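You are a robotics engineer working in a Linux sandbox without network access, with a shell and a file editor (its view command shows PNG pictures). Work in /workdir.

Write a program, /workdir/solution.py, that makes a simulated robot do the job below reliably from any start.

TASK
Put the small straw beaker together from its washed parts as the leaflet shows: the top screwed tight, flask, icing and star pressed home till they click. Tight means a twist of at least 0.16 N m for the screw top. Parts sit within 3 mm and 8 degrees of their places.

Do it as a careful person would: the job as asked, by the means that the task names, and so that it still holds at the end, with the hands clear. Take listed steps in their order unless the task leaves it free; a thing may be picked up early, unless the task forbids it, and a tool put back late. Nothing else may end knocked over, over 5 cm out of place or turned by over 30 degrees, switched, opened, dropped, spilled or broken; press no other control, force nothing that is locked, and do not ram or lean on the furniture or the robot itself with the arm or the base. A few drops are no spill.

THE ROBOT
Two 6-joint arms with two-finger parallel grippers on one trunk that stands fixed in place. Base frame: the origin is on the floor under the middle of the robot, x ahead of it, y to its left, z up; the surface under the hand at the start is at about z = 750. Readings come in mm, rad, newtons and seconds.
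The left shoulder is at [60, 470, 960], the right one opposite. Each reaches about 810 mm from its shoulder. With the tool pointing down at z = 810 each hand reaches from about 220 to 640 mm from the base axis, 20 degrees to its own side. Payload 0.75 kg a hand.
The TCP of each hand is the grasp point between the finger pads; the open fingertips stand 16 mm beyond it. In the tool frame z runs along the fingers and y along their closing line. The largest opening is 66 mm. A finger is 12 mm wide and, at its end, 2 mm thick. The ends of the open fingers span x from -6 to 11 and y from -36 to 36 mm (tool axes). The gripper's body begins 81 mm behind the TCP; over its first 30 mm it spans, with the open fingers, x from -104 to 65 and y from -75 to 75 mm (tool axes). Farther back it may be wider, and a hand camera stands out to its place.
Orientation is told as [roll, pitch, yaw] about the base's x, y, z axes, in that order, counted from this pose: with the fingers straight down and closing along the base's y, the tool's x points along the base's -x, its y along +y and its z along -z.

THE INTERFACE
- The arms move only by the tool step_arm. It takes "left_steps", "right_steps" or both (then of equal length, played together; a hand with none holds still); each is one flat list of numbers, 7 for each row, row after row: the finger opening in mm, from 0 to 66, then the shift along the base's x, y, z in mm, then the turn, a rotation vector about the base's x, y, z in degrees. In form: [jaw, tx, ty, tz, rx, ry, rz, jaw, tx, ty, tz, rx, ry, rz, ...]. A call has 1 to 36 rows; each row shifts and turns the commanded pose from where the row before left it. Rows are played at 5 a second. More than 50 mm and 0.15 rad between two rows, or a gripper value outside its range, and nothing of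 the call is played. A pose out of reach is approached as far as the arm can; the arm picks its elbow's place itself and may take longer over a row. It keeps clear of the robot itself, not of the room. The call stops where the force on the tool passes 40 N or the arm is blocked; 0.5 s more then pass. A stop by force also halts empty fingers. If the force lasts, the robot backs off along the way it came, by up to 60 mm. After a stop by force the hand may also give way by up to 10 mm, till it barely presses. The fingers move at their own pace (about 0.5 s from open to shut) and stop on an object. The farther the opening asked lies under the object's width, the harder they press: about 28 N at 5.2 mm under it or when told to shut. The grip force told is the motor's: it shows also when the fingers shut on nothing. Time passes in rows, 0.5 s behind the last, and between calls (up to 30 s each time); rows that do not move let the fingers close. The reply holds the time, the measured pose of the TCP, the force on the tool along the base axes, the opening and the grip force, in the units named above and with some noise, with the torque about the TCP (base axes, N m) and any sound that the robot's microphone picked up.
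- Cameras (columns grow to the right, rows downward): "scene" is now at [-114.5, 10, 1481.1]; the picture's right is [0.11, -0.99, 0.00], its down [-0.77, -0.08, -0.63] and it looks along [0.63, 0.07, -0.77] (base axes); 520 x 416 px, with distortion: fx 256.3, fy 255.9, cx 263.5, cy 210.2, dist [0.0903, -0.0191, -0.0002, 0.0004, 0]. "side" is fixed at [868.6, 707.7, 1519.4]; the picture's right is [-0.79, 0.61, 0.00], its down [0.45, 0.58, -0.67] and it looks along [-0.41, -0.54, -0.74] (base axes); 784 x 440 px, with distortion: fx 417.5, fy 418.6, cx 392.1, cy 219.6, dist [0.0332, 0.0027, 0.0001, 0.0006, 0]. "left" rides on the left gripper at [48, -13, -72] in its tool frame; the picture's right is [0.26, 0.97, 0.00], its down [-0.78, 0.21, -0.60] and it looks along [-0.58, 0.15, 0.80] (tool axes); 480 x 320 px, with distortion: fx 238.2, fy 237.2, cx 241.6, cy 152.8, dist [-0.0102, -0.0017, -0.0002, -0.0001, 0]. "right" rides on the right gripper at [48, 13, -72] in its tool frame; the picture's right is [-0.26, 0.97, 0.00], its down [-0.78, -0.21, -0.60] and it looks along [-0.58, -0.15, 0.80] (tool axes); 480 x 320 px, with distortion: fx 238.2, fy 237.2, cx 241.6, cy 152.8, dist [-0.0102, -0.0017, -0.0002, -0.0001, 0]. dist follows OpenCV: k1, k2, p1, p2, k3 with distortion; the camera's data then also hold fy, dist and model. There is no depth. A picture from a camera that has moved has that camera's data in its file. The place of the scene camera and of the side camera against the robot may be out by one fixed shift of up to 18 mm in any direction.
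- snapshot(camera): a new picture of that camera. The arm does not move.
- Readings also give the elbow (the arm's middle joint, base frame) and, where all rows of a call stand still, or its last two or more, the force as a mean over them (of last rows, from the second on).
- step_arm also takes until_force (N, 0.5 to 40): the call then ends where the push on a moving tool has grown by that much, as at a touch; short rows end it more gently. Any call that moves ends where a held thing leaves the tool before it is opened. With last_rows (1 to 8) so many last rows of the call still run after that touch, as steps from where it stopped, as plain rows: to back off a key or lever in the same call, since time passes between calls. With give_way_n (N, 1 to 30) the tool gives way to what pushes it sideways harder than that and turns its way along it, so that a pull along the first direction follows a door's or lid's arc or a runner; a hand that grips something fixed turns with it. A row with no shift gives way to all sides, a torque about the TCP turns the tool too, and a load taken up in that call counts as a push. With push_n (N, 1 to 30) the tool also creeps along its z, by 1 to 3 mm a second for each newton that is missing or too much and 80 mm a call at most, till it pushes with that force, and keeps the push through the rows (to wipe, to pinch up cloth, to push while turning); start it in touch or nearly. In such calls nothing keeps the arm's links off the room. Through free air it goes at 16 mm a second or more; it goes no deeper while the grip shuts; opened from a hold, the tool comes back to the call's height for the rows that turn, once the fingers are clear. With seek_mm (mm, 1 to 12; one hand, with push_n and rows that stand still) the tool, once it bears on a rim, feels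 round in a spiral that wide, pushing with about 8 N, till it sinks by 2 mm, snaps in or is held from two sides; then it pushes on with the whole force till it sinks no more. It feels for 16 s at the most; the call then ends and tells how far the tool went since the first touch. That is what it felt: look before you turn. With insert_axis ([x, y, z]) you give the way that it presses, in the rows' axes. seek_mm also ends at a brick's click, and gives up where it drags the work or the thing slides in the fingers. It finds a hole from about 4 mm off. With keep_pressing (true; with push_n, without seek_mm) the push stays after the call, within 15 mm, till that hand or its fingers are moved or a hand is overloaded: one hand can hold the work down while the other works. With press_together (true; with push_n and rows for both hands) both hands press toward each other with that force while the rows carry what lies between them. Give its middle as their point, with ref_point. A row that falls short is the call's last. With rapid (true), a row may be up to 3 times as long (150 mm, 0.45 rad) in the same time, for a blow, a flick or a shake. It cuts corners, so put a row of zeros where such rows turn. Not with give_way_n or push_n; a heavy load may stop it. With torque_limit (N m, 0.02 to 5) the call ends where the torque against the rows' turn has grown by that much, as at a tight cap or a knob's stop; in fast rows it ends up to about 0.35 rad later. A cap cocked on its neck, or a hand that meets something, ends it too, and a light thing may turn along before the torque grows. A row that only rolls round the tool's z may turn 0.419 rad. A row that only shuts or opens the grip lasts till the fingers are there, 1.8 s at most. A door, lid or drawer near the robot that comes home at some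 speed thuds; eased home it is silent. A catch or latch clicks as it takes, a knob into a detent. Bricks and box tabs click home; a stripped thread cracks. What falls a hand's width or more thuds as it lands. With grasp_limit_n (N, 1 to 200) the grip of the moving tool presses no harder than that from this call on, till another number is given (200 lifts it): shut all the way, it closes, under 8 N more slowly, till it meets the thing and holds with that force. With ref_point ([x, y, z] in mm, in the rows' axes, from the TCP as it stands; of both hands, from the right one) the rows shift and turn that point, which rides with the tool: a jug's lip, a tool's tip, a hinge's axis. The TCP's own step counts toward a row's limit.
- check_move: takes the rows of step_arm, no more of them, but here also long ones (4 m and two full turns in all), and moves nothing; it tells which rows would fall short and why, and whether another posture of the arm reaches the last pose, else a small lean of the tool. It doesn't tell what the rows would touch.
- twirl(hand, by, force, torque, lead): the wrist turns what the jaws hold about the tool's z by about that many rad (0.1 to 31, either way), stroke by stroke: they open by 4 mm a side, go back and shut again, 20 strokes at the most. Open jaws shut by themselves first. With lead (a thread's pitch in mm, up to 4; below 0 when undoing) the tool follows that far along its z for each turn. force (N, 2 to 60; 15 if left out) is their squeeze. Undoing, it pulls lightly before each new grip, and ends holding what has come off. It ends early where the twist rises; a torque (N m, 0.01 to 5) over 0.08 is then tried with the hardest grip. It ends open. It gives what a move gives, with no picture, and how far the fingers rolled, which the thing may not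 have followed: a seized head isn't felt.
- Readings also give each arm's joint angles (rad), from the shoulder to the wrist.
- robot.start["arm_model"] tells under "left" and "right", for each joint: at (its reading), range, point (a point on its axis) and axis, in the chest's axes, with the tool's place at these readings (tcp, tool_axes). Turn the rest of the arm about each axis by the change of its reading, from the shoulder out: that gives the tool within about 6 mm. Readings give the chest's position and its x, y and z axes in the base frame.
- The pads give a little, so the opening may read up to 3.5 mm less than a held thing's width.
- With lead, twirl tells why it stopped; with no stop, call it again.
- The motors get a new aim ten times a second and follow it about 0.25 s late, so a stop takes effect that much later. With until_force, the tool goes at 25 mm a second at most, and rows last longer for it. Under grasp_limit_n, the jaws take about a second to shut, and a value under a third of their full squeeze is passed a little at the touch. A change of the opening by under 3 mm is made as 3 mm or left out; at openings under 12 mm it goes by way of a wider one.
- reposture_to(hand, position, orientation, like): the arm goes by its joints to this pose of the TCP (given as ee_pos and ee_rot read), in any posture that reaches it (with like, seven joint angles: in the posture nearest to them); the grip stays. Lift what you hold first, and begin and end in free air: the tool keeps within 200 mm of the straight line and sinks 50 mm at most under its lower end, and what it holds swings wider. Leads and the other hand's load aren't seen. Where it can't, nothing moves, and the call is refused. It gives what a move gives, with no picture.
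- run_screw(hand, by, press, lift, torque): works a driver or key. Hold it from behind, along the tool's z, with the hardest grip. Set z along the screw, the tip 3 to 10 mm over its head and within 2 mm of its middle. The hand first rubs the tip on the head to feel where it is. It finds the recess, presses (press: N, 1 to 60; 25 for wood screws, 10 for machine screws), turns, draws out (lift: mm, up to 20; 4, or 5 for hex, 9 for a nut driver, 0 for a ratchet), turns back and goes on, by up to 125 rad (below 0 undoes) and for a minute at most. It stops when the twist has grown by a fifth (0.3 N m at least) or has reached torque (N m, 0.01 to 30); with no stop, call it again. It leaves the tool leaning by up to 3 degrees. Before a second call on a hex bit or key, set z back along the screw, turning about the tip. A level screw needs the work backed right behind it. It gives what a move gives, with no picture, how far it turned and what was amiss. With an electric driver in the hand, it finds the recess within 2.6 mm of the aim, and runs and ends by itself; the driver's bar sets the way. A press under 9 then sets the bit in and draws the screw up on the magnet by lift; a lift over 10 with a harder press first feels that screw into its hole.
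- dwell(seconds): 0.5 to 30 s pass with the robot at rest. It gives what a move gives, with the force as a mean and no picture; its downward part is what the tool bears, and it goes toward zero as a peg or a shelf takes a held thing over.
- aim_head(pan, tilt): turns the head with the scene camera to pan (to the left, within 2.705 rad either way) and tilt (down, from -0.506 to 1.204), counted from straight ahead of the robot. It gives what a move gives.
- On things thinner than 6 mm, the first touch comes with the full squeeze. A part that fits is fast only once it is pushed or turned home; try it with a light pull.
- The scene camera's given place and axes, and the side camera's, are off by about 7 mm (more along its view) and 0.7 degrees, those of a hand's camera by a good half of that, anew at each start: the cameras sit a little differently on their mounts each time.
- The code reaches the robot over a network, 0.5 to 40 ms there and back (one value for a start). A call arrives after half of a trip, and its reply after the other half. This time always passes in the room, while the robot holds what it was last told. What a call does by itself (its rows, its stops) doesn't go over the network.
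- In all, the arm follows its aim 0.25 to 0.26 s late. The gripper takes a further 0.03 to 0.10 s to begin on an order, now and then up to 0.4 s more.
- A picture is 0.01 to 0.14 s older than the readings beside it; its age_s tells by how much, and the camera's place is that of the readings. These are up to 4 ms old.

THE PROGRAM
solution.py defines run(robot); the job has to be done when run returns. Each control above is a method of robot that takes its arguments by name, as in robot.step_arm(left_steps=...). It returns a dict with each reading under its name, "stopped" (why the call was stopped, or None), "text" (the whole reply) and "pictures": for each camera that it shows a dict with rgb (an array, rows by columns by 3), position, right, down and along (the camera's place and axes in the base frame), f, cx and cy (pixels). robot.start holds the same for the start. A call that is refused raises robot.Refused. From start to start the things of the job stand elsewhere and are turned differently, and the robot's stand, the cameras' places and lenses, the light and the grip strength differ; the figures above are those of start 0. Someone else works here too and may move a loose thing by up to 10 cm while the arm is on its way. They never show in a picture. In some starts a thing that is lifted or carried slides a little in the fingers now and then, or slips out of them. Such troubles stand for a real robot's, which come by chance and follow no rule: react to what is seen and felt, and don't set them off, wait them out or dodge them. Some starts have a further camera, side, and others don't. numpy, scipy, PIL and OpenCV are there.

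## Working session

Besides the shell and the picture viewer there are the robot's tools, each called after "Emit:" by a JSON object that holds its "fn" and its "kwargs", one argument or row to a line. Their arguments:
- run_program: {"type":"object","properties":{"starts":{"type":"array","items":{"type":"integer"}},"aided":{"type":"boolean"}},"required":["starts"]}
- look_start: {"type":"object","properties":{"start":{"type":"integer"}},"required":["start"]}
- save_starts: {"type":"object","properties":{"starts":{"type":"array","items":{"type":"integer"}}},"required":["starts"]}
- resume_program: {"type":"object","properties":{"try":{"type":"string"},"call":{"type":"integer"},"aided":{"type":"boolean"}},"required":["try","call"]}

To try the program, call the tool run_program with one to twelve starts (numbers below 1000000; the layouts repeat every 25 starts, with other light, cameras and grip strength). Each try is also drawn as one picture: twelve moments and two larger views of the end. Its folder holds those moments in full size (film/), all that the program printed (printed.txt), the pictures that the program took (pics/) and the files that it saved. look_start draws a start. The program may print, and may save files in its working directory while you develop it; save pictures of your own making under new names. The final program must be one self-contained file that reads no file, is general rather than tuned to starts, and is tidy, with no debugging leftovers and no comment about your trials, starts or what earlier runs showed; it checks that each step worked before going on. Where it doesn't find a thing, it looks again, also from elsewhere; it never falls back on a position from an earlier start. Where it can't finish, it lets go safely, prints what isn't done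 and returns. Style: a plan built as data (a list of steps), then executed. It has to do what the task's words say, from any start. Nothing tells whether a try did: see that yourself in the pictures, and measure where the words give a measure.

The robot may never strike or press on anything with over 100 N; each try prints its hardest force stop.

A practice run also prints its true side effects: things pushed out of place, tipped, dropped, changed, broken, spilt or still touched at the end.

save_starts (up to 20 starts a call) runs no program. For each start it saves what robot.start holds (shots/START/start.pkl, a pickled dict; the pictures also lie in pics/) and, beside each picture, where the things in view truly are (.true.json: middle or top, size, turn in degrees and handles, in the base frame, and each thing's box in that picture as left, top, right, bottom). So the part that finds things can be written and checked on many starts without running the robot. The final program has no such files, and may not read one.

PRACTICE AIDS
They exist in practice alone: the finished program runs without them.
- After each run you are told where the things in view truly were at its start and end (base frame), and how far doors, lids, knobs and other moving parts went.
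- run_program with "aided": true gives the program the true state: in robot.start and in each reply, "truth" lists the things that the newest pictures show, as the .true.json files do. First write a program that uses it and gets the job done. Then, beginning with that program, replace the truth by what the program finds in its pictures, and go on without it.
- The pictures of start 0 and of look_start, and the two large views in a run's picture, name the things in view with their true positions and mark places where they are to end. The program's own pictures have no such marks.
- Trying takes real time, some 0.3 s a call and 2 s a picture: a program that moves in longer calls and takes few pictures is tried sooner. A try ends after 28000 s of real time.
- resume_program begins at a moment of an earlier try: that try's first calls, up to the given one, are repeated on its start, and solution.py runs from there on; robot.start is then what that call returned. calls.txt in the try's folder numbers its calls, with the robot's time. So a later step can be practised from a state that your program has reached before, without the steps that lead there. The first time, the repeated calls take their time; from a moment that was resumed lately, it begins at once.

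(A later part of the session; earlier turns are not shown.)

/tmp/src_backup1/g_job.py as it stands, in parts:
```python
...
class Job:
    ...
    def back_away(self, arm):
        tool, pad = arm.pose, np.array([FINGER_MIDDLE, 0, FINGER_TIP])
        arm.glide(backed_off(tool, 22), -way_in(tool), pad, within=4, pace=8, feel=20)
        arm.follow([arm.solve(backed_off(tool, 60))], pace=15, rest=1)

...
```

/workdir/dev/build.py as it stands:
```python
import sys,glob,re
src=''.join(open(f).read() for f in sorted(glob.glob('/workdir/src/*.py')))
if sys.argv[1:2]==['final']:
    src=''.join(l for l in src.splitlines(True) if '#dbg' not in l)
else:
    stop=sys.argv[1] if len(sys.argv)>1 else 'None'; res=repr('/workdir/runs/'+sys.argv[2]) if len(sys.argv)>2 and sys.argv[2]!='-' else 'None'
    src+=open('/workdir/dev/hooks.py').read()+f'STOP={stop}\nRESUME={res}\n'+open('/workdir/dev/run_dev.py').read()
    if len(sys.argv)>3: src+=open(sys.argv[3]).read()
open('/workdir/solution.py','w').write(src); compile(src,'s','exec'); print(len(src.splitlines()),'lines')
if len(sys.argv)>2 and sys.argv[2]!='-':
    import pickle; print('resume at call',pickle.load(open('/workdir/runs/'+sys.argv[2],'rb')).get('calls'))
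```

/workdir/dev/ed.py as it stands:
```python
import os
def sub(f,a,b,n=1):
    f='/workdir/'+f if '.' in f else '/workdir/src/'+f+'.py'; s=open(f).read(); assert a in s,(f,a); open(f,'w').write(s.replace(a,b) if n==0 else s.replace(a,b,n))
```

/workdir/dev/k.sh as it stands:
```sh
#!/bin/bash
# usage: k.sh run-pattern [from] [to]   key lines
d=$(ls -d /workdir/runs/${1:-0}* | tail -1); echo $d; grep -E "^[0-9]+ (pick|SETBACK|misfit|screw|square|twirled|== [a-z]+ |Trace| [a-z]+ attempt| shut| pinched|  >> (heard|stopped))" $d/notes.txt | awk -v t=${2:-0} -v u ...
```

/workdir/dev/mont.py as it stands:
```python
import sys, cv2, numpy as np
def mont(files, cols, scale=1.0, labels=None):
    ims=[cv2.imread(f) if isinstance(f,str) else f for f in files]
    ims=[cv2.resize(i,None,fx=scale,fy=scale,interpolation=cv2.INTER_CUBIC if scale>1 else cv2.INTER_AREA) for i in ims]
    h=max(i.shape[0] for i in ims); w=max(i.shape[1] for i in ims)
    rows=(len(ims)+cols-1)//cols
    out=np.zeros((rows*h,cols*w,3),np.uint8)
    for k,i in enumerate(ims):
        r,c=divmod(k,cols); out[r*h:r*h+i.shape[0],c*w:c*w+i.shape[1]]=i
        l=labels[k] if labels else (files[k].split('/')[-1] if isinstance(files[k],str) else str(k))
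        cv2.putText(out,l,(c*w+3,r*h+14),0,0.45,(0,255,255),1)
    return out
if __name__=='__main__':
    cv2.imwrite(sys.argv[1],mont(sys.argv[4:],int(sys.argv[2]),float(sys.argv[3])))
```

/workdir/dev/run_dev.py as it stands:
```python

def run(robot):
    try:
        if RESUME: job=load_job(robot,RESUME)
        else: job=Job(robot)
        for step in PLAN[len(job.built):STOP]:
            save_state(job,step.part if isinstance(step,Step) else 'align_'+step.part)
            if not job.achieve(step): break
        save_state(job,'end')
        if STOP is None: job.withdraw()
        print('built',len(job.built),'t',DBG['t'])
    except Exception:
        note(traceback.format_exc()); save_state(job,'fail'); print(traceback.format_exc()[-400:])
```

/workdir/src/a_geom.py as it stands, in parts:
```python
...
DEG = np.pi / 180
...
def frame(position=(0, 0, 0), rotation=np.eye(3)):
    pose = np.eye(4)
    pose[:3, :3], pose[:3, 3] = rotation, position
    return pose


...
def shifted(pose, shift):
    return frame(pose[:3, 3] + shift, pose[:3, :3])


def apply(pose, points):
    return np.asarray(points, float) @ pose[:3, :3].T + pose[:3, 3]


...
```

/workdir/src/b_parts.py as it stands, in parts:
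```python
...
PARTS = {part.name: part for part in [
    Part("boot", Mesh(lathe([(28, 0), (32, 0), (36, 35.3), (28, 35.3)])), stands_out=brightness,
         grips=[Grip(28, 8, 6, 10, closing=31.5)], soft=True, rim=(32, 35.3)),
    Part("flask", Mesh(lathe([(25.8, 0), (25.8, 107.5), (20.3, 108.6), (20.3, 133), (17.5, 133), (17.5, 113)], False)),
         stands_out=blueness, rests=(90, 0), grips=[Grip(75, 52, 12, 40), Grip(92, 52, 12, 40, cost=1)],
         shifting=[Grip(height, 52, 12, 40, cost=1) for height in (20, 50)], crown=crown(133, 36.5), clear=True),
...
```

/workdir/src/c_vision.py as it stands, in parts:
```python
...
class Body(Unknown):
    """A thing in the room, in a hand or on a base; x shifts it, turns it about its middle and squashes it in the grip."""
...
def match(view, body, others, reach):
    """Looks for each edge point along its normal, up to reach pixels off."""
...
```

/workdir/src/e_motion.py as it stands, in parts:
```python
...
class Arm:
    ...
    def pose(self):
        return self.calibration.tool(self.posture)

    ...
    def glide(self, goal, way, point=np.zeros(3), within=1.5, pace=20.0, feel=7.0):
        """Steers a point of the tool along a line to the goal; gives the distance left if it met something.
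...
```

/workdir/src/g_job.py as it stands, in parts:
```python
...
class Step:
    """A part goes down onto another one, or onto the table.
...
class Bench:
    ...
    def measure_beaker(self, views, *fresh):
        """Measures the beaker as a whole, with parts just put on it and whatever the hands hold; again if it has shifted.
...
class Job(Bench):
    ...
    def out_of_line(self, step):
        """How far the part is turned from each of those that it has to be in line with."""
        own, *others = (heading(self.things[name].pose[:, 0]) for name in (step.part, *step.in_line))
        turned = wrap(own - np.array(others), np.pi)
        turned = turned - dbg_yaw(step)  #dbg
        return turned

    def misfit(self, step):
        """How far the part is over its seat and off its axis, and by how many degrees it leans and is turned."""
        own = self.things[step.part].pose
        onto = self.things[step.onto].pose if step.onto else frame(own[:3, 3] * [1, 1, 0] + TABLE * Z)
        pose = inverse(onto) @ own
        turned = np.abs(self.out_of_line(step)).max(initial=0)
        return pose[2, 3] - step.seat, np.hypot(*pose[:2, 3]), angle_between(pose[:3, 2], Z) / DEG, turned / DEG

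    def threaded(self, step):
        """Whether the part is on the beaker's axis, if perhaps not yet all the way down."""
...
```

```bash
cd /workdir; dev/k.sh 062_start404; grep -v "glide" runs/062_start404/notes.txt | sed -n '/== band/,$p' | grep -E " m0|misfit|press|met at|SETBACK|parts" | cut -c1-170 | head -90
```

```text
/workdir/runs/062_start404

0 == boot call 0 real 20
59 == surveyed call 26 real 87 | 59 pick boot left cost 3.0 lean 0 open 32 | shut 6.2 | misfit boot [3. 0. 0.6 0. ] support 0.85 | misfit boot [0.7 0. 0.3 0. ] closer look 0.90
143 == flask call 65 real 174 | 143 pick flask left cost 2.8 lean 50 open 66.0 | shut 49.7 | flask attempt: 26.8 of 30.3 left; [0.8 0.4 0. ] | hop attempt 0: 4.7 | >> heard: snap | misfit flask [2.6 1.1 0.9 0. ] support 0.61 | misfit flask [-3.6 0.2 0.4 0. ] closer look 0.74
227 == band call 131 real 268 | 227 pick band left cost 0.8 lean 0 open 27 | shut 2.8 | band attempt: 0.6 of 7.7 left; [-0.2 -0.4 0. ] | misfit band [-0.7 0.5 0.4 0. ] support 0.81
280 == collar call 179 real 333 | 280 pick collar right cost 2.3 lean 30 open 66.0 | shut 0.0
301 SETBACK collar: the fingers missed | 309 pick collar right cost 2.3 lean 30 open 66.0 | 311 pick collar right cost 9.5 lean -20 open 66.0 | shut 54.6 | collar attempt: 18.4 of 23.5 left; [-0.4 0.2 0. ] | hop attempt 0: 2.1 | misfit collar [3.1 0.4 1. 0. ] support 0.92 | misfit collar [2.8 0.4 0.8 0. ] closer look 0.96 | misfit collar [2.7 0.7 0.7 0. ] support 0.85 | misfit collar [2.3 0.4 0.4 0. ] closer look 0.96
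428 SETBACK collar: the collar is not home | misfit collar [2.7 1.3 1.5 0. ] support 0.83 | misfit collar [2.2 0.4 0.5 0. ] closer look 0.95
460 SETBACK collar: the collar is not home | misfit collar [3.8 0.4 0.8 0. ] support 0.81 | misfit collar [2.6 0.4 0.7 0. ] closer look 0.96
498 SETBACK collar: the collar is not home | 500 pick collar left cost 1.4 lean 0 open 66.0 | shut 54.9 | collar attempt: 16.7 of 23.5 left; [-0.5 -0.3 0. ] | hop attempt 0: 1.4 | misfit collar [1.2 0.3 0.9 0. ] support 0.83
564 == end call 436 real 681
233   m030 0.97 band at [277.8 315.4 750.6] tilt 0.3 d [1.4 0.  0.5] [ 0.3  0.1 -0.3] sq -0.00 true-est [-6.8 -5.3 -0.4] tilt 0
247   m031 0.97 band at [272.1 319.8 792. ] tilt 0.7 d [-0.  0. -0.] [-0.  0.  0.] sq 0.00 true-est [-7.3 -3.7 -1.8] tilt 0
264   m034 0.96 band at [291.2  30.6 900.6] tilt 0.4 d [-0.   0.   0.5] [-0.3  0.  -0.2] sq -0.00 true-est [-8.1 -4.6 -2.4] tilt 1
264   m034 0.95 boot at [292.   28.8 751.4] tilt 0.2 d [-0.3 -0.1  1.4] [-0.2  0.1 -0. ] sq 0.00 true-est [-7.  -4.9 -2. ] tilt 0
264   m034 0.75 flask at [292.   28.8 756. ] tilt 0.3 d [ 0.  -0.  -0.4] [-0.  -0.  -1.6] sq 0.00 true-est [-7.1 -5.1 -0.5] tilt 0
264   parts flask 0.75 [ 0.  -0.  -0.4]
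280   m036 0.81 band at [291.4  27.5 786.4] tilt 0.5 d [-0.2 -1.4 -0.6] [-0.1  0.3  2.5] sq 0.00 true-est [-6.5 -4.4 -1.2] tilt 0
280   m036 0.93 boot at [291.   28.3 751.5] tilt 0.4 d [-0.8 -0.5  1.5] [-0.   0.4  0. ] sq -0.00 true-est [-6.2 -4.3 -2.1] tilt 0
280   m036 0.87 flask at [291.1  28.  756.8] tilt 0.5 d [ 0.1 -0.2  0.4] [-0.1  0.1 -0.7] sq -0.00 true-est [-6.7 -4.1 -1.3] tilt 0
280   parts flask 0.87 [ 0.1 -0.2  0.4]
280 misfit band [-0.7  0.5  0.4  0. ] support 0.81
288   m037 0.93 collar at [ 628.6 -183.6  810.1] tilt 0.4 d [-1.   0.6  1.3] [ 0.3 -0.2  0.4] sq -0.00 true-est [-8.6 -2.6 -1.8] tilt 0
301 SETBACK collar: the fingers missed
311   m038 0.03 collar at [ 630.  -181.9  810. ] tilt 0.3 d [ 1.5  1.6 -0. ] [-0.2 -0.2 -5. ] sq -0.00 true-est [ 60.8  50.8 -18.7] tilt 67
321   m039 0.86 collar at [ 671.8 -125.7  776.1] tilt 66.8 d [-0.7  0.8 -0.5] [0.6 0.8 0.5] sq -0.00 true-est [-4.9 -3.7 -0.7] tilt 67
337   m040 0.86 collar at [ 671.5 -128.7  804. ] tilt 67.6 d [-0. -0.  0.] [ 0.1 -0.   0. ] sq -0.00 true-est [-6.7 -2.2 -1. ] tilt 67
359   m043 0.90 collar at [291.8  27.6 904. ] tilt 1.1 d [ 0.6 -0.1 -0.5] [ 1.   0.7 -0.9] sq 0.00 true-est [-6.8 -1.1 -4.7] tilt 1
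359   m043 0.88 boot at [290.9  24.3 752. ] tilt 0.6 d [ 0.  -3.8  2. ] [-0.5  0.3 -0. ] sq -0.00 true-est [-6.  -0.4 -2.7] tilt 0
359   m043 0.87 band at [290.9  23.8 787.4] tilt 0.6 d [-0.2 -0.8  0. ] [ 0.  -0.  -0.9] sq -0.00 true-est [-6.  -0.9 -2.2] tilt 0
359   parts flask 0.54 [0.6 0.3 0.3] band 0.87 [-0.2 -0.8  0. ]
359   m043 0.91 collar at [291.8  27.6 903.9] tilt 1.0 d [ 0.6  0.  -0.5] [ 0.9  0.7 -1. ] sq 0.00 true-est [-6.9 -1.1 -4.6] tilt 1
359   m043 0.89 boot at [290.9  24.3 751.8] tilt 0.2 d [0.  0.  1.8] [0.1 0.2 0. ] sq 0.00 true-est [-6.  -0.3 -2.5] tilt 0
359   m043 0.90 band at [291.   23.7 787.3] tilt 0.2 d [-0.  -0.6  0.1] [ 0.  -0.   0.1] sq 0.00 true-est [-6.  -0.6 -2.1] tilt 0
359   parts flask 0.58 [0.2 0.3 0.2] band 0.90 [-0.  -0.6  0.1]
376    met at 2.1 push 6.8 free 1.3
382   m045 0.92 collar at [292.3  27.  868.2] tilt 0.3 d [-0.8 -1.   1.9] [ 0.1 -0.2 -0.1] sq 0.00 true-est [-7.4 -3.  -4.9] tilt 0
382   m045 0.75 boot at [291.   25.6 750.7] tilt 0.6 d [0.2 1.4 0.7] [-0.3  0.5  0. ] sq -0.00 true-est [-6.1 -1.7 -1.4] tilt 0
382   m045 0.85 band at [291.3  25.5 786.1] tilt 0.6 d [ 0.  -0.3  0.1] [-0.  -0.   0.6] sq -0.00 true-est [-6.5 -2.6 -0.9] tilt 0
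382   parts flask 0.78 [ 0.1  0.4 -0.1] band 0.85 [ 0.  -0.3  0.1]
382 misfit collar [3.1 0.4 1.  0. ] support 0.92
396   m047 0.88 boot at [293.   28.8 750.7] tilt 0.5 d [2.  4.3 0.7] [ 0.4 -0.4 -0. ] sq 0.00 true-est [-7.9 -4.6 -1.4] tilt 0
396   m047 0.72 band at [293.1  28.2 786.1] tilt 0.5 d [ 0.3 -0.3  0.1] [0.  0.  0.6] sq 0.00 true-est [-8.  -5.1 -0.9] tilt 0
396   parts flask 0.47 [-0.6 -0.4  0.1] band 0.72 [ 0.3 -0.3  0.1]
396   m047 0.84 boot at [293.   27.8 749.8] tilt 0.5 d [ 0.1 -0.9 -0.2] [-0.3  0.4 -0. ] sq -0.00 true-est [-8.1 -3.8 -0.5] tilt 0
396   m047 0.75 band at [293.4  27.3 785.3] tilt 0.5 d [ 0.2 -0.7  0.1] [-0.   0.   0.6] sq -0.00 true-est [-8.5 -4.4 -0.1] tilt 0
396   parts flask 0.53 [-0.1  0.2 -0.7] band 0.75 [ 0.2 -0.7  0.1]
396   m047 0.96 collar at [293.4  28.5 866.8] tilt 0.3 d [ 0.1 -0.2  2.7] [ 0.2 -0.2  0.1] sq -0.00 true-est [-8.5 -4.6 -3.5] tilt 0
396   m047 0.93 boot at [292.8  28.1 750.2] tilt 0.5 d [-0.1  0.4  0.2] [-0.3  0.4 -0. ] sq 0.00 true-est [-7.9 -4.2 -0.9] tilt 0
396   m047 0.89 band at [293.   27.6 785.7] tilt 0.5 d [-0.  -0.6  0.2] [-0.  -0.  -1.1] sq 0.00 true-est [-8.1 -4.7 -0.5] tilt 0
396   parts flask 0.56 [-0.   0.2 -0.8] band 0.89 [-0.  -0.6  0.2]
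396 misfit collar [2.8 0.4 0.8 0. ] closer look 0.96
402   m049 0.85 collar at [292.4  28.2 868.4] tilt 0.7 d [0.  0.1 1.3] [-0.6  0.6 -0.1] sq 0.00 true-est [-7.2 -4.  -5.1] tilt 0
402   m049 0.82 boot at [291.3  27.2 750.6] tilt 0.6 d [-1.3 -0.7  0.6] [-0.3  0.5  0. ] sq 0.00 true-est [-6.5 -3.3 -1.2] tilt 0
402   m049 0.73 band at [291.9  27.1 785.9] tilt 0.6 d [ 0.3 -0.4  0. ] [ 0.   0.  -0.1] sq -0.00 true-est [-7.  -4.2 -0.7] tilt 0
402   parts flask 0.51 [-0.1  0.2  0. ] band 0.73 [ 0.3 -0.4  0. ]
412    met at 4.7 push 15.0 free 1.5
413    press 3 left 2.8 off [-0.6  1.1  0. ] force [ 0.7  0.8 14.8]
419   m051 0.85 collar at [292.4  27.5 868.2] tilt 0.8 d [ 0.1  0.  -0.5] [-0.2  0.5  0.3] sq -0.00 true-est [-7.1 -4.3 -4.9] tilt 0
419   m051 0.81 boot at [291.7  27.  750.9] tilt 0.1 d [ 0.4 -0.2  0.9] [-0.   0.1  0. ] sq -0.00 true-est [-6.7 -3.  -1.6] tilt 0
419   m051 0.73 band at [292.1  26.8 786.2] tilt 0.1 d [ 0.4 -0.3 -0. ] [0. 0. 0.] sq -0.00 true-est [-7.2 -3.8 -1. ] tilt 0
419   parts flask 0.45 [-0.2  0.1  0.1] band 0.73 [ 0.4 -0.3 -0. ]
419 misfit collar [2.7 0.7 0.7 0. ] support 0.85
428   m053 0.90 boot at [292.1  27.2 750.2] tilt 0.3 d [0.9 0.  0.2] [-0.2  0.3  0. ] sq 0.00 true-est [-7.2 -3.3 -0.9] tilt 0
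428   m053 0.92 band at [292.4  26.7 785.7] tilt 0.3 d [ 0.  -0.6  0.2] [ 0.  -0.   1.6] sq -0.00 true-est [-7.4 -3.7 -0.5] tilt 0
428   parts flask 0.59 [-0.1  0.3 -0.6] band 0.92 [ 0.  -0.6  0.2]
428   m053 0.96 collar at [293.1  27.6 866.6] tilt 0.1 d [ 0.1 -0.3  2.3] [0.1 0.  0.3] sq 0.00 true-est [-8.1 -4.7 -3.3] tilt 0
428   m053 0.95 boot at [292.6  27.4 750.5] tilt 0.2 d [0.5 0.2 0.5] [-0.1  0.2 -0. ] sq -0.00 true-est [-7.7 -3.5 -1.1] tilt 0
428   m053 0.89 band at [292.7  26.8 785.9] tilt 0.2 d [-0.  -0.7  0.2] [ 0.  -0.  -1.6] sq 0.00 true-est [-7.7 -3.9 -0.7] tilt 0
428   parts flask 0.64 [ 0.   0.2 -0.6] band 0.89 [-0.  -0.7  0.2]
428 misfit collar [2.3 0.4 0.4 0. ] closer look 0.96
428 SETBACK collar: the collar is not home
436   m055 0.82 collar at [292.2  28.6 868.5] tilt 0.8 d [-0.3 -0.1  1.8] [-0.3  0.5 -0.1] sq -0.00 true-est [-6.8 -5.6 -5.2] tilt 0
436   m055 0.85 boot at [291.   28.7 750.5] tilt 0.6 d [-1.4  1.3  0.5] [ 0.   0.6 -0. ] sq -0.00 true-est [-6.2 -4.7 -1.2] tilt 0
436   m055 0.75 band at [291.6  28.3 785.8] tilt 0.6 d [ 0.2 -0.4 -0. ] [0.  0.  0.1] sq 0.00 true-est [-6.7 -5.3 -0.6] tilt 0
436   parts flask 0.50 [-0.1  0.1 -0. ] band 0.75 [ 0.2 -0.4 -0. ]
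445    met at 4.9 push 11.1 free 0.9
446    press 3 left 2.9 off [0.1 0.6 0. ] force [-0.4 -0.1  7.2]
446    press 6 left 2.8 off [-0.2  0.2  0. ] force [ 0.  -1.6 13.4]
452   m057 0.83 collar at [292.6  28.9 868.8] tilt 1.3 d [ 0.6  0.4 -0.6] [ 0.3  1.3 -0.2] sq 0.00 true-est [-5.9 -4.9 -5.6] tilt 0
452   m057 0.81 boot at [291.6  28.  751.4] tilt 0.4 d [ 0.6 -0.6  1.4] [-0.4 -0.1  0. ] sq -0.00 true-est [-6.6 -5.1 -2.1] tilt 0
452   m057 0.71 band at [291.9  27.8 786.7] tilt 0.4 d [ 0.4 -0.4  0. ] [0.  0.  0.7] sq -0.00 true-est [-6.9 -4.9 -1.5] tilt 0
452   parts flask 0.48 [-0.1  0.   0.2] band 0.71 [ 0.4 -0.4  0. ]
452 misfit collar [2.7 1.3 1.5 0. ] support 0.83
460   m059 0.87 boot at [293.  27. 750.] tilt 0.3 d [ 2.1 -1.6 -0. ] [-0.3  0.1 -0. ] sq 0.00 true-est [-8.1 -4.1 -0.6] tilt 0
460   m059 0.90 band at [293.3  26.6 785.4] tilt 0.3 d [ 0.2 -0.6  0.1] [-0.  -0.   0.1] sq -0.00 true-est [-8.3 -3.7 -0.2] tilt 0
460   parts flask 0.54 [-0.2  0.3 -0.6] band 0.90 [ 0.2 -0.6  0.1]
460   m059 0.95 collar at [294.   28.  866.6] tilt 0.3 d [0.6 0.1 2.3] [-0.  -0.2 -0. ] sq 0.00 true-est [-8.1 -4.2 -3.3] tilt 0
460   m059 0.93 boot at [293.4  27.5 750.4] tilt 0.1 d [0.4 0.5 0.4] [-0.   0.1 -0. ] sq -0.00 true-est [-8.5 -4.5 -1.1] tilt 0
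460   m059 0.90 band at [293.6  26.9 786. ] tilt 0.1 d [ 0.1 -0.6  0.2] [ 0.  -0.  -0.3] sq -0.00 true-est [-8.6 -3.9 -0.8] tilt 0
460   parts flask 0.66 [-0.   0.4 -0.5] band 0.90 [ 0.1 -0.6  0.2]
460 misfit collar [2.2 0.4 0.5 0. ] closer look 0.95
460 SETBACK collar: the collar is not home
469   m061 0.86 collar at [292.9  28.7 868.6] tilt 1.5 d [-0.5 -0.3  1.9] [-0.6  1.1 -0.3] sq -0.00 true-est [-6.2 -4.5 -5.3] tilt 0
469   m061 0.81 boot at [291.2  28.  750.5] tilt 0.6 d [-2.   0.5  0.5] [-0.1  0.6 -0. ] sq 0.00 true-est [-6.4 -5.  -1.1] tilt 0
469   m061 0.65 band at [291.7  27.7 785.8] tilt 0.6 d [ 0.2 -0.4  0. ] [ 0.  -0.  -0.2] sq 0.00 true-est [-6.9 -4.7 -0.6] tilt 0
469   parts flask 0.53 [ 0.   0.1 -0. ] band 0.65 [ 0.2 -0.4  0. ]
477    met at 5.0 push 10.9 free 1.0
477    press 3 left 2.8 off [0.1 1.6 0. ] force [0.1 0.9 5.2]
478    press 6 left 2.8 off [0.2 1.5 0. ] force [-0.5 -1.  11.4]
479    press 9 left 2.9 off [0.1 1.2 0. ] force [ 1.7 -2.9 15.3]
```

```bash
cd /workdir; cat > dev/mis.py <<'EOF'
import glob,re,collections,numpy as np,sys
D=collections.defaultdict(list)
for f in sorted(glob.glob('/workdir/runs/0[4-9]*/notes.txt')):
    run=f.split('/')[-2]
    if run<sys.argv[1]: continue
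    last={}
    for l in open(f):
        m=re.match(r'\d+ misfit (\w+) \[([^\]]*)\] (support|closer look) ([\d.]+)',l)
        if m and m[1]!='line': last.setdefault(m[1],[]).append(([float(x) for x in m[2].split()],m[3][0],float(m[4])))
    for p,v in last.items(): D[p].append((run,v))
for p,L in D.items():
    first=np.array([v[0][0] for _,v in L]); fin=np.array([v[-1][0] for _,v in L])
    print(p,len(L),'first high pct',np.percentile(first[:,0],[0,10,50,90,100]).round(1),'final',np.percentile(fin[:,0],[0,10,50,90,100]).round(1),'off',np.percentile(fin[:,1],[50,90,100]).round(1),'lean',np.percentile(fin[:,2],[50,90,100]).round(1))
    if p!='top':
      for run,v in L:
        if len(v)>1: print('     ',run,' | '.join(f"{k} {a[0]} {a[1]} {a[2]}" for a,k,s in v[:7]))
EOF
python dev/mis.py 048
```

```text
loop 24 first high pct [-0.1  0.2  0.4  2.2 10.2] final [-0.1  0.2  0.4  0.7 11.2] off [0.8 1.2 5.3] lean [ 0.8  1.2 24.2]
      053_start210 c 10.2 1.3 20.8 | s 0.6 0.2 0.7
      059_start236 s 2.7 3.3 6.1 | c 9.7 1.1 20.4 | s -0.1 0.8 0.5
      059_start237 s 4.8 1.5 8.8 | c 3.7 2.0 9.5 | s 6.6 1.3 9.8 | c 3.5 1.9 9.7 | s 7.3 1.2 9.9 | c 3.8 1.6 10.1 | s 7.9 1.0 10.4
icing 23 first high pct [-0.8 -0.4  0.1  0.3  0.8] final [-0.8 -0.4  0.1  0.3  0.8] off [0.7 1.  1. ] lean [0.6 0.8 1.4]
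star 23 first high pct [-4.6 -2.2 -1.2 -0.6 -0.3] final [-2.4 -2.1 -1.2 -0.6 -0.3] off [0.7 1.3 1.4] lean [0.5 1.2 1.7]
      054_start221 s -1.6 6.5 2.6 | c -1.4 0.4 0.4
      054_start227 s -4.6 6.1 0.7 | c -1.1 0.3 1.3
boot 25 first high pct [-1.3 -0.3  0.5  1.2  3. ] final [-1.3 -0.3  0.6  1.1  2. ] off [0. 0. 0.] lean [0.5 0.9 1.1]
      054_start222 s -0.2 0.0 0.2 | c -0.0 0.0 0.1 | s 0.8 0.0 0.6
      062_start404 s 3.0 0.0 0.6 | c 0.7 0.0 0.3
flask 25 first high pct [-0.7  1.   2.6  4.7 10. ] final [-3.6 -1.   0.7  1.4  1.8] off [0.5 1.7 1.9] lean [0.4 1.2 2.5]
      054_start218 s -0.7 1.3 1.2 | c -0.0 0.3 0.5 | s 1.5 1.7 2.5
      054_start220 s 2.0 1.8 0.5 | c 0.8 0.4 0.4
      054_start221 s 4.7 5.8 1.1 | c 0.9 0.3 0.3
      054_start224 s 4.0 0.6 0.2 | c 1.8 0.5 0.2
      054_start225 s 3.6 1.7 0.2 | c -1.4 2.3 1.2 | s -1.0 2.7 1.1 | c 1.0 1.6 1.6
      054_start226 s 6.8 2.2 2.9 | c 0.9 0.5 0.4
      054_start227 s 3.9 1.1 1.0 | c 0.6 0.4 0.5
      054_start228 s 2.9 0.1 0.8 | c -0.5 0.6 0.4
      054_start229 s 1.2 1.6 1.1 | c 0.4 0.6 0.5
      054_start230 s 1.3 4.5 2.2 | c 0.7 0.6 0.5
      054_start239 s 2.0 0.9 0.6 | c 0.4 0.4 0.6
      059_start231 s 2.8 0.9 0.9 | c 0.7 0.5 0.4
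      059_start232 s 2.1 1.0 0.6 | c -0.9 1.2 0.7
      059_start233 s 2.0 1.0 0.5 | c 1.1 0.2 0.3
      059_start234 s 3.2 1.0 0.7 | c 0.5 0.2 0.3
      059_start235 s 4.6 0.6 0.8 | c -2.1 0.3 0.3
      059_start237 s 3.6 1.3 0.2 | c 0.8 0.8 0.6
      059_start238 s 2.7 2.5 1.1 | c 1.0 1.0 0.8
      059_start240 s 0.7 2.2 2.3 | c 0.7 0.4 0.3
      059_start242 s 10.0 11.4 0.2 | c 1.6 0.3 0.4 | s -1.1 1.9 1.3
      059_start244 s 2.3 1.4 1.2 | c 0.6 0.8 0.6
      062_start404 s 2.6 1.1 0.9 | c -3.6 0.2 0.4
band 24 first high pct [-0.7 -0.5  1.   2.7  4.1] final [-1.  -0.7  0.   1.7  1.8] off [0.7 1.7 2.3] lean [0.7 1.1 1.7]
      054_start221 s 2.2 0.2 0.4 | c -0.5 0.3 0.6
      054_start229 s 4.1 0.5 1.0 | c -0.4 0.5 0.2
      054_start239 s 2.4 1.1 0.4 | c -0.1 1.0 0.4
      059_start231 s 2.9 0.5 0.8 | c -0.6 0.7 0.7
      059_start235 s 2.2 1.0 1.3 | c 0.2 0.3 0.5
      059_start241 s 4.0 1.3 0.1 | c 60.4 1.1 8.2 | s 56.4 0.4 2.9 | c -0.0 0.8 0.4
      059_start244 s 2.4 0.9 1.3 | c -1.0 0.4 0.4
collar 24 first high pct [-0.1  0.1  0.7  3.1 17.6] final [0.1 0.2 0.6 1.5 1.8] off [0.7 1.3 2.1] lean [0.4 1.2 1.3]
      054_start218 s 3.2 1.5 0.2 | c 0.9 1.2 0.4
      054_start227 s 2.5 1.4 1.5 | c 0.6 0.5 0.4
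      054_start229 s 3.1 2.3 0.8 | c 0.6 0.6 0.4
      054_start239 s 17.6 2.1 1.8 | c 1.8 0.4 0.8
      059_start235 s 1.2 3.1 0.3 | c 0.6 0.1 0.3
      059_start241 s -0.1 0.1 0.3 | c 0.5 0.8 0.3
      062_start404 s 3.1 0.4 1.0 | c 2.8 0.4 0.8 | s 2.7 0.7 0.7 | c 2.3 0.4 0.4 | s 2.7 1.3 1.5 | c 2.2 0.4 0.5 | s 3.8 0.4 0.8
sieve 23 first high pct [-1.6 -1.  -0.7  3.6 51.5] final [-1.6 -1.  -0.7 -0.5 -0.1] off [1.  1.8 2. ] lean [0.5 0.8 1. ]
      054_start218 s 51.5 2.5 0.6 | c -0.6 1.3 0.7
      054_start222 s 51.2 1.6 1.0 | c -0.7 0.7 0.7
      054_start224 s 0.2 3.0 1.7 | c -0.5 2.0 0.6
      054_start239 s 4.5 1.4 0.7 | c -0.2 1.4 0.6
seal 23 first high pct [-1.6 -0.8 -0.3  1.2  2.3] final [-1.6 -0.8 -0.4  0.   0.7] off [0.6 1.  1.7] lean [0.5 0.8 4.2]
      059_start236 s 2.3 2.1 8.1 | c 2.1 2.9 8.2 | s -1.4 0.4 6.9 | c -0.8 0.3 0.6
      059_start237 s 1.8 2.3 6.4 | c 0.1 0.4 6.1 | s -0.7 0.2 5.3 | c -3.5 0.5 15.4 | s 0.7 0.5 4.2
      059_start244 s 1.5 3.3 8.7 | c 2.4 3.3 8.4 | s -1.2 0.1 6.7 | c -0.0 0.9 0.2
top 24 first high pct [5.3 5.4 5.8 6.6 7.2] final [-1.4 -1.  -0.5  0.2  1.4] off [0.8 1.1 2. ] lean [0.8 1.3 1.3]
straw 23 first high pct [-1.5 -0.9  0.1  0.3  0.4] final [-1.7 -0.9  0.1  0.4  0.5] off [1.1 2.2 2.5] lean [0.4 1.1 1.5]
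      054_start225 s 0.1 2.8 1.8 | c 0.1 1.3 0.3
      059_start233 s 0.1 3.3 1.8 | c -1.7 0.2 0.2
      059_start235 s -1.5 4.3 1.6 | c 0.5 0.2 0.3
      059_start236 s 0.2 2.7 1.3 | c 0.4 1.3 0.5
```

```bash
cd /workdir; for r in 059_start237 059_start236 059_start244; do echo $r; grep -v "glide" runs/$r/notes.txt | sed -n '/== seal/,/== top/p' | grep -E "seal at|misfit|square|SETBACK|attempt" | cut -c1-150 | awk '{ if ($0 ~ /seal at/) last=$0; else { if (last) print last; last=""; print } }'; done; python dev/mont.py view/a.png 3 0.62 runs/059_start237/m060_0_seal.jpg runs/059_start237/m060_1_seal.jpg runs/059_start237/m068_0_seal.jpg runs/059_start237/m070_0_seal.jpg runs/059_start237/m070_1_seal.jpg runs/059_start237/m078_0_seal.jpg
```

```text
059_start237
465   m051 0.84 seal at [ 346.3 -170.   772.8] tilt 0.2 d [-1.1  0.2  0.2] [0.1 0.3 0.5] sq 0.00 true-est [ 1.7  0.  -1.2] tilt 0
473  pinch attempt -0.9 out 0.0 w 7.8
518   m058 0.90 seal at [298.2 -58.2 894.7] tilt 6.4 d [-1.2 -0.8  0.4] [ 3.  -5.9 -0.8] sq -0.00 true-est [ 1.1  0.3 -1.1] tilt 8
518 misfit seal [1.8 2.3 6.4 0. ] support 0.90
531   m060 0.15 seal at [298.6 -58.9 896.9] tilt 13.4 d [-0.3 -0.9 -3.1] [ 1.4 -3.2 -1.2] sq -0.00 true-est [-0.1  0.7 -3.2] tilt 8
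531 misfit seal [0.1 0.4 6.1 0. ] closer look 0.60
546   m062 0.73 seal at [297.8 -58.1 894.9] tilt 6.3 d [-2.1  0.1  2.2] [ 0.8 -0.   0. ] sq -0.00 true-est [ 1.3  0.3 -1.3] tilt 8
556 square 40.6
565   m065 0.90 seal at [299.6 -58.5 894.2] tilt 5.9 d [ 1.5  0.1 -1.3] [-3.3 -0.8 -0.4] sq 0.00 true-est [ 1.7  1.6 -0.6] tilt 6
575 square 40.6
581   m068 0.94 seal at [300.2 -58.5 892.1] tilt 5.4 d [ 0.9  0.3 -1.9] [-1.1  0.6  0.4] sq -0.00 true-est [ 1.   1.5 -0.5] tilt 0
581 misfit seal [-0.7  0.2  5.3  0. ] support 0.94
590   m070 0.17 seal at [298.4 -57.9 891.9] tilt 15.3 d [-1.   0.2 -7.6] [ 0.  -1.8 -0.1] sq 0.00 true-est [ 2.   0.7 -0.2] tilt 0
590 misfit seal [-3.5  0.5 15.4  0. ] closer look 0.54
590 SETBACK seal: the seal is not home
606   m072 0.88 seal at [299.5 -58.1 891.2] tilt 14.8 d [-1.   1.5  2.7] [ 0.2 -1.3  0.5] sq 0.00 true-est [1.7 0.5 0.5] tilt 0
615 square 40.6
625   m075 0.73 seal at [300.8 -59.2 893.6] tilt 8.3 d [ 1.3 -1.5  1.5] [7.5 1.9 1.6] sq 0.00 true-est [ 1.4  2.  -2. ] tilt 0
633 square 40.6
640   m078 0.87 seal at [300.3 -58.8 893.2] tilt 4.6 d [-0.  -0.2  0.3] [3.9 1.7 0.5] sq 0.00 true-est [ 1.8  1.7 -1.5] tilt 0
640 misfit seal [0.7 0.5 4.2 0. ] support 0.87
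059_start236
438   m049 0.92 seal at [439.4  -9.9 772.8] tilt 0.8 d [-0.9  0.3  0.5] [ 0.2 -0.4  1.9] sq -0.00 true-est [ 0.6 -2.1 -1.2] tilt 0
473  pinch attempt -0.0 out 1.7 w 8.8
519   m056 0.94 seal at [298.6  75.2 895. ] tilt 8.5 d [-1.7 -0.4  0.4] [ 2.  -8.   0.1] sq -0.00 true-est [ 2.7 -1.1 -1.4] tilt 8
519 misfit seal [2.3 2.1 8.1 0. ] support 0.94
532   m058 0.96 seal at [297.9  76.7 893.8] tilt 8.1 d [-3.  -1.1  2.1] [ 2.5 -7.7 -1.2] sq -0.00 true-est [ 3.5 -2.6 -0.2] tilt 8
532 misfit seal [2.1 2.9 8.2 0. ] closer look 0.96
536   m060 0.97 seal at [297.9  77.3 893.7] tilt 8.6 d [-0.2  0.3  0.3] [ 0.3 -0.5 -0.5] sq -0.00 true-est [ 3.4 -3.2 -0.1] tilt 8
546 square 40.5
556   m063 0.92 seal at [300.1  78.2 890.1] tilt 6.8 d [ 2.4  0.1 -4.3] [-0.   1.7 -0.8] sq -0.00 true-est [ 3.2 -3.1  1.5] tilt 0
565 square 40.1
571   m066 0.91 seal at [299.7  78.7 891.2] tilt 6.8 d [-0.   0.2  0.5] [-1.2 -0.2 -0.5] sq -0.00 true-est [ 3.6 -2.7  0.4] tilt 0
571 misfit seal [-1.4  0.4  6.9  0. ] support 0.91
580   m068 0.79 seal at [299.7  78.1 891.2] tilt 0.4 d [-0.2  0.1 -0.6] [-0.5  0.1 -0.4] sq -0.00 true-est [ 3.3 -2.1  0.4] tilt 0
580 misfit seal [-0.8  0.3  0.6  0. ] closer look 0.79
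059_start244
538   m058 0.94 seal at [ 522.9 -105.1  773. ] tilt 0.6 d [-1.7  0.4  0. ] [ 0.5 -0.3  1.1] sq 0.00 true-est [-1.9  4.1 -1.4] tilt 0
550  pinch attempt -1.4 out 0.2 w 8.8
597   m065 0.91 seal at [306.5   1.2 894.2] tilt 8.8 d [-2.8  0.1  2.5] [-2.  -8.8 -0. ] sq -0.00 true-est [-3.2  2.7 -0.6] tilt 9
597 misfit seal [1.5 3.3 8.7 0. ] support 0.91
609   m067 0.96 seal at [306.    4.5 894.1] tilt 8.3 d [-3.6  0.7  2.3] [-1.3 -8.1 -0.9] sq -0.00 true-est [-2.6 -0.5 -0.5] tilt 9
609 misfit seal [2.4 3.3 8.4 0. ] closer look 0.96
615   m069 0.91 seal at [306.7   5.3 895.2] tilt 9.0 d [-0.6 -0.   0.8] [ 0.5 -1.1  1.4] sq 0.00 true-est [-3.3 -1.3 -1.6] tilt 9
623 square 40.8
633   m072 0.79 seal at [307.9   3.4 891.7] tilt 7.1 d [ 2.8 -1.4 -3.9] [-0.5  2.1 -1.9] sq -0.00 true-est [-1.6  0.5 -0.1] tilt 0
644 square 40.8
651   m075 0.90 seal at [308.8   4.1 891.1] tilt 6.4 d [ 0.6  0.5 -0.4] [0.7 0.6 0.2] sq 0.00 true-est [-2.6 -0.2  0.5] tilt 0
651 misfit seal [-1.2  0.1  6.7  0. ] support 0.90
660   m077 0.71 seal at [308.7   4.4 891.9] tilt 0.5 d [-0.2  0.4 -7.8] [ 0.4 -0.1  0.1] sq 0.00 true-est [-2.7 -0.3 -0.3] tilt 0
660 misfit seal [-0.   0.9  0.2  0. ] closer look 0.71
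```

View /workdir/view/a.png

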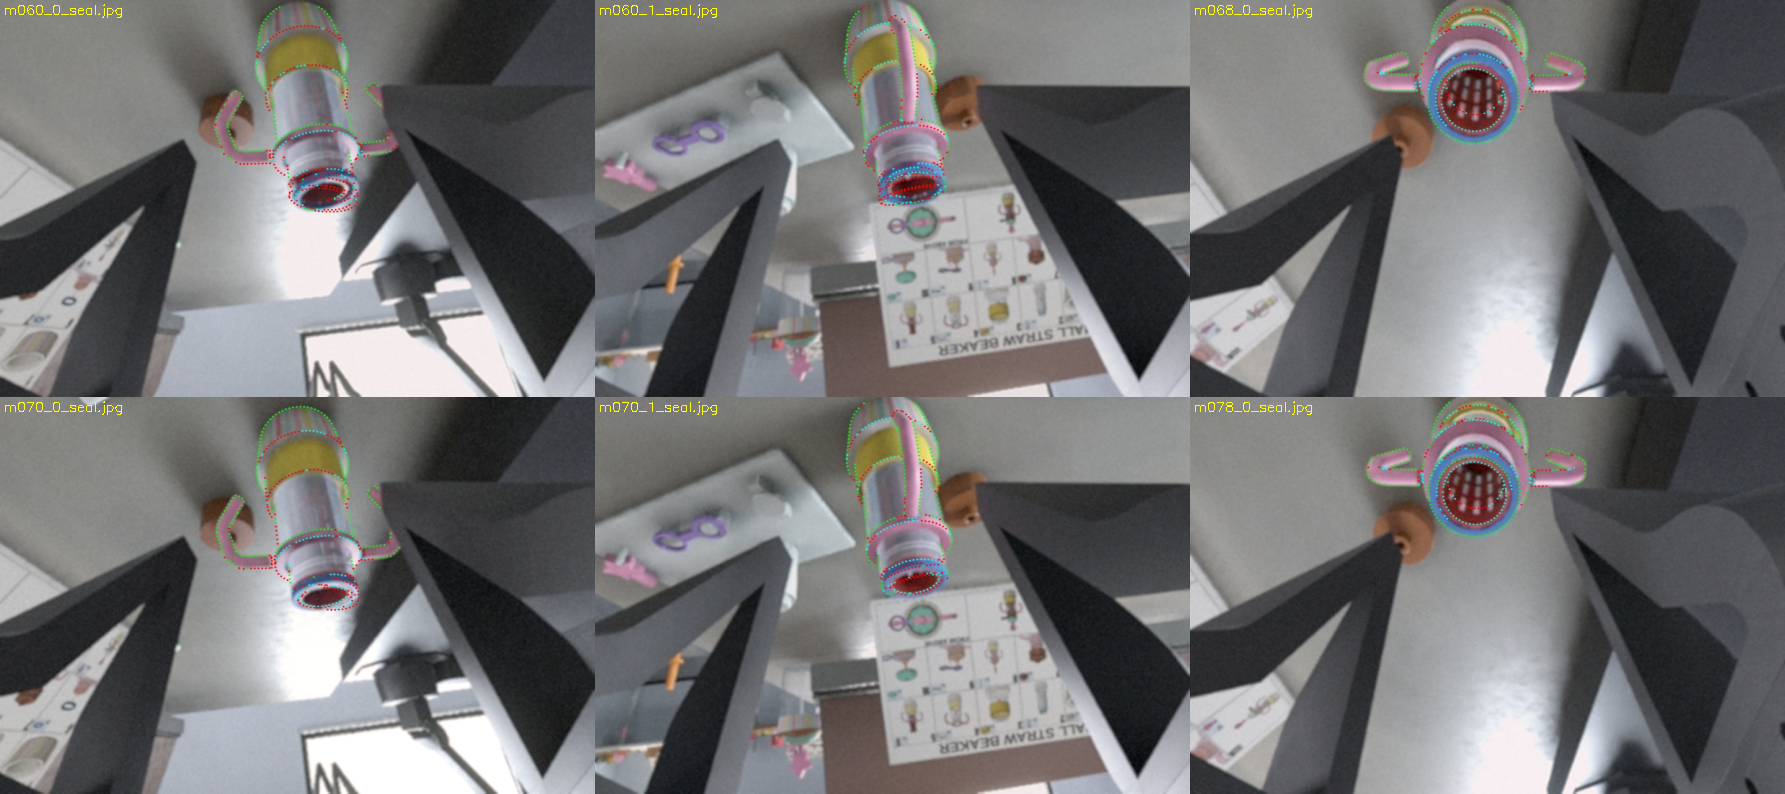

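```bash
cd /workdir/dev; cat > e1.py <<'EOF'
from ed import sub
sub('g_job','''    where it ends, slides how far over the seat the fingers leave it. It has to point along the in_line parts.
    A part that overhangs may tip over a brink, that far from the axis, till the next one holds it down.
''','''    where it ends, leeway how much higher it may be seen, slides how far over the seat the fingers leave it.
    It has to point along the in_line parts. One that overhangs may tip over a brink, that far from the axis,
    till the next part holds it down.
''')
sub('g_job','''    seat: float = 0.0
    slides''','''    seat: float = 0.0
    leeway: float = 2.0
    slides''')
sub('g_job','seat=109.5)','seat=110)')
sub('g_job','seat=97.6, slides=2','seat=97.6, leeway=1.3, slides=2')
sub('g_job','''        turned = np.abs(self.out_of_line(step)).max(initial=0)
        return pose[2, 3] - step.seat, np.hypot(*pose[:2, 3]), angle''','''        level = min(step.gate - step.seat, PARTS[step.part].mesh.vertices[:, 2].max())
        off, turned = np.hypot(*apply(pose, level * Z)[:2]), np.abs(self.out_of_line(step)).max(initial=0)
        return pose[2, 3] - step.seat, off, angle''')
sub('g_job','''        leeway = 1.7 if step.finish == "square" else 1
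        return -4 < high < step.gate - step.seat + 2 and off < 4 * leeway and lean < 14 * leeway and turned < 30

    def seated(self, step):
        high, off, lean, _ = self.misfit(step)
        if step.brink:
            return self.threaded(step) and high - step.brink * np.sin(lean * DEG) < 2.0
        return self.threaded(step) and high < (1.3 if step.finish == "square" else 2.0) and off < 2.6 and lean < 5
''','''        scope = 1.7 if step.finish == "square" else 1
        return -7 < high < step.gate - step.seat + 2 and off < 4.5 * scope and lean < 14 * scope and turned < 30

    def felt_home(self, step):
        """Whether the part has been heard to click or felt to be tight, if it is one that does."""
        return {"click": self.rig.clicks > 0, "screw": self.tight}.get(step.finish)

    def seated(self, step):
        """Whether the part is seen on its seat; the more surely it was pressed there, the more is put down to the cameras."""
        high, off, lean, _ = self.misfit(step)
        leeway = step.leeway * (1 + 0.35 * (2 if self.felt_home(step) else min(self.presses, 2)))
        level = lean < 5 or step.brink > 0
        return self.threaded(step) and high - step.brink * np.sin(lean * DEG) < leeway and off < 1.3 * leeway and level
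''')
sub('g_job','''            tried.append((self.measure_beaker(views, step.part)[step.part], self.things))
            if tried[-1][0] > 0.7:''','''            agreed = self.measure_beaker(views, step.part)[step.part]
            tried.append((agreed + 0.08 * (self.presses > 0 and self.seated(step)), self.things))
            if tried[-1][0] > 0.7:''')
sub('g_job','''            arm.back_away()
        self.presses += 1
''','''            arm.back_away()
        self.things[step.part] = Body(PARTS[step.part], frame(seat))
        self.presses += 1
''')
sub('g_job','''        finished = {"click": self.rig.clicks > 0 or self.presses > 2, "screw": self.tight}
        return self.seated(step) and finished.get(step.finish, True)
''','''        return self.seated(step) and (self.felt_home(step) is not False or self.presses > 2)
''')
sub('g_job','''        """Raises the held part straight up till it is off whatever it stands on or in."""
''','''        """Raises the held part straight up till it is off whatever it stands on or in; slowly if that is the beaker."""
''')
sub('g_job','''        arm.glide(shifted(arm.pose, height * Z), Z, arm.hold.grip.pad, within=4, pace=10, feel=18)
''','''        if self.built and np.linalg.norm((arm.held_pose - self.things["boot"].pose)[:2, 3]) < 8:
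            arm.glide(shifted(arm.pose, height * Z), Z, arm.held.pose[:3, 3], within=1.5, pace=3, feel=18)
        else:
            arm.glide(shifted(arm.pose, height * Z), Z, arm.hold.grip.pad, within=4, pace=10, feel=18)
''')
EOF
python e1.py; cd ..; sed -n '/def misfit/,/def search/p' src/g_job.py; sed -n '/def done/,/def recover/p' src/g_job.py
```

```text
    def misfit(self, step):
        """How far the part is over its seat and off its axis, and by how many degrees it leans and is turned."""
        own = self.things[step.part].pose
        onto = self.things[step.onto].pose if step.onto else frame(own[:3, 3] * [1, 1, 0] + TABLE * Z)
        pose = inverse(onto) @ own
        level = min(step.gate - step.seat, PARTS[step.part].mesh.vertices[:, 2].max())
        off, turned = np.hypot(*apply(pose, level * Z)[:2]), np.abs(self.out_of_line(step)).max(initial=0)
        return pose[2, 3] - step.seat, off, angle_between(pose[:3, 2], Z) / DEG, turned / DEG

    def threaded(self, step):
        """Whether the part is on the beaker's axis, if perhaps not yet all the way down."""
        if step.part not in self.things:
            return False
        high, off, lean, turned = self.misfit(step)
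        if step.onto is None:
            spots, own = self.building_spots(), self.things[step.part].pose[:3, 3]
            return lean < 5 and any(cost < spots[0][0] + 0.5 and np.linalg.norm(spot - own) < 14 for cost, spot in spots)
        scope = 1.7 if step.finish == "square" else 1
        return -7 < high < step.gate - step.seat + 2 and off < 4.5 * scope and lean < 14 * scope and turned < 30

    def felt_home(self, step):
        """Whether the part has been heard to click or felt to be tight, if it is one that does."""
        return {"click": self.rig.clicks > 0, "screw": self.tight}.get(step.finish)

    def seated(self, step):
        """Whether the part is seen on its seat; the more surely it was pressed there, the more is put down to the cameras."""
        high, off, lean, _ = self.misfit(step)
        leeway = step.leeway * (1 + 0.35 * (2 if self.felt_home(step) else min(self.presses, 2)))
        level = lean < 5 or step.brink > 0
        return self.threaded(step) and high - step.brink * np.sin(lean * DEG) < leeway and off < 1.3 * leeway and level

    def inspect(self, step, views):
        """Measures where the step's part is on the beaker; looks closer and longer if it is not plainly seated."""
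        before = dict(self.things)
        seen = self.measure_beaker(views, step.part)
        note(f"misfit {step.part} {np.round(self.misfit(step), 1)} support {seen[step.part]:.2f}")  #dbg
        unscrewed = step.finish == "screw" and not self.tight
        if seen[step.part] < 0.55 or not (self.threaded(step) if unscrewed else self.seated(step)):
            self.things = before
            self.lose(step.part)
            if not self.find_on_beaker(step):
                raise Setback(f"the {step.part} is not seen on the beaker")

    def find_on_beaker(self, step):
        """Looks for a part at all heights over its seat, and for a flat one also cocked; tells whether it was found."""
        def seat():
            point = apply(self.things[step.onto].pose, step.seat * Z) if step.onto else last[:3, 3]
            return frame(point, turn(heading(last[:, 0]) * Z))

        part, last, tried = PARTS[step.part], self.last_seen.get(step.part, np.eye(4)), []
        heights, tall = np.arange(0, step.gate - step.seat + 6, 8), part.mesh.vertices[:, 2].max()
        leans = [0 * X, Y, -Y, X, -X] if tall < 6 else [0 * X]
        point, clouds = apply(seat(), tall * Z), [apply(seat(), part.sparse + high * Z) for high in heights]
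        views = self.look_at(self.nearest_free_arm(point), point, 26, keep_clear=clouds)
        if step.onto:
            self.check_beaker(views, 0.3)
        before, lowest = self.things, seat()
        for lean, high in itertools.product(leans, heights):
            self.things = {**before, step.part: Body(part, lowest @ frame(high * Z, turn(COCKED * lean)))}
            agreed = self.measure_beaker(views, step.part)[step.part]
            tried.append((agreed + 0.08 * (self.presses > 0 and self.seated(step)), self.things))
            if tried[-1][0] > 0.7:
                break
        agreed, things = max(tried, key=lambda entry: entry[0])
        self.things = things; note(f"misfit {step.part} {np.round(self.misfit(step), 1)} closer look {agreed:.2f}")  #dbg
        self.things = things if agreed > 0.4 else before
        return agreed > 0.4

    def search(self, step):
    def done(self, step):
        return self.seated(step) and (self.felt_home(step) is not False or self.presses > 2)

    def carry_out(self, step):
        """One go at a step, from wherever its part is now; ends with the part checked in its place."""
        if not self.things:
            self.survey()
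            save_state(self, "surveyed")  #dbg
        if step.part not in self.things and not any(arm.held for arm in self.arms):
            self.search(step)
        if not self.threaded(step) or self.presses > 2 and not self.seated(step):
            self.put_on(step)
        if self.threaded(step) and not self.done(step) and step.onto:
            arm = {"screw": self.screw, "square": self.square_up}.get(step.finish, self.press_home)(step)
            self.inspect(step, self.glance(arm))
        if not self.done(step):
            raise Setback(f"the {step.part} is not home")
        if step.finish == "click" and not self.rig.clicks:
            print(f"{step.part}: it is pressed down to its seat, but no click was heard")
        self.built[step.part] = self.built.get(step.onto, 0) + step.seat

    def recover(self, setback):
```

```bash
cd /workdir/dev; cat > e1.py <<'EOF'
from ed import sub
sub('g_job','''        return self.seated(step) and (self.felt_home(step) is not False or self.presses > 2)
''','''        return self.seated(step) and (step.finish not in ("click", "screw") or self.felt_home(step) or self.presses > 2)
''')
sub('g_job','''        """Whether the part has been heard to click or felt to be tight, if it is one that does."""
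        return {"click": self.rig.clicks > 0, "screw": self.tight}.get(step.finish)
''','''        """Whether the part has been heard to click or felt to be tight."""
        return {"click": self.rig.clicks > 0, "screw": self.tight}.get(step.finish, False)
''')
sub('g_job','''    Step("boot"),''','''    Step("boot", leeway=6),''')
EOF
python e1.py; cd ..; python dev/build.py final; python dev/tidy.py; python dev/build.py None
```

```text
2394 lines
once: ['__post_init__', 'run']
undefined: set()
long []
dbg []
2519 lines
```

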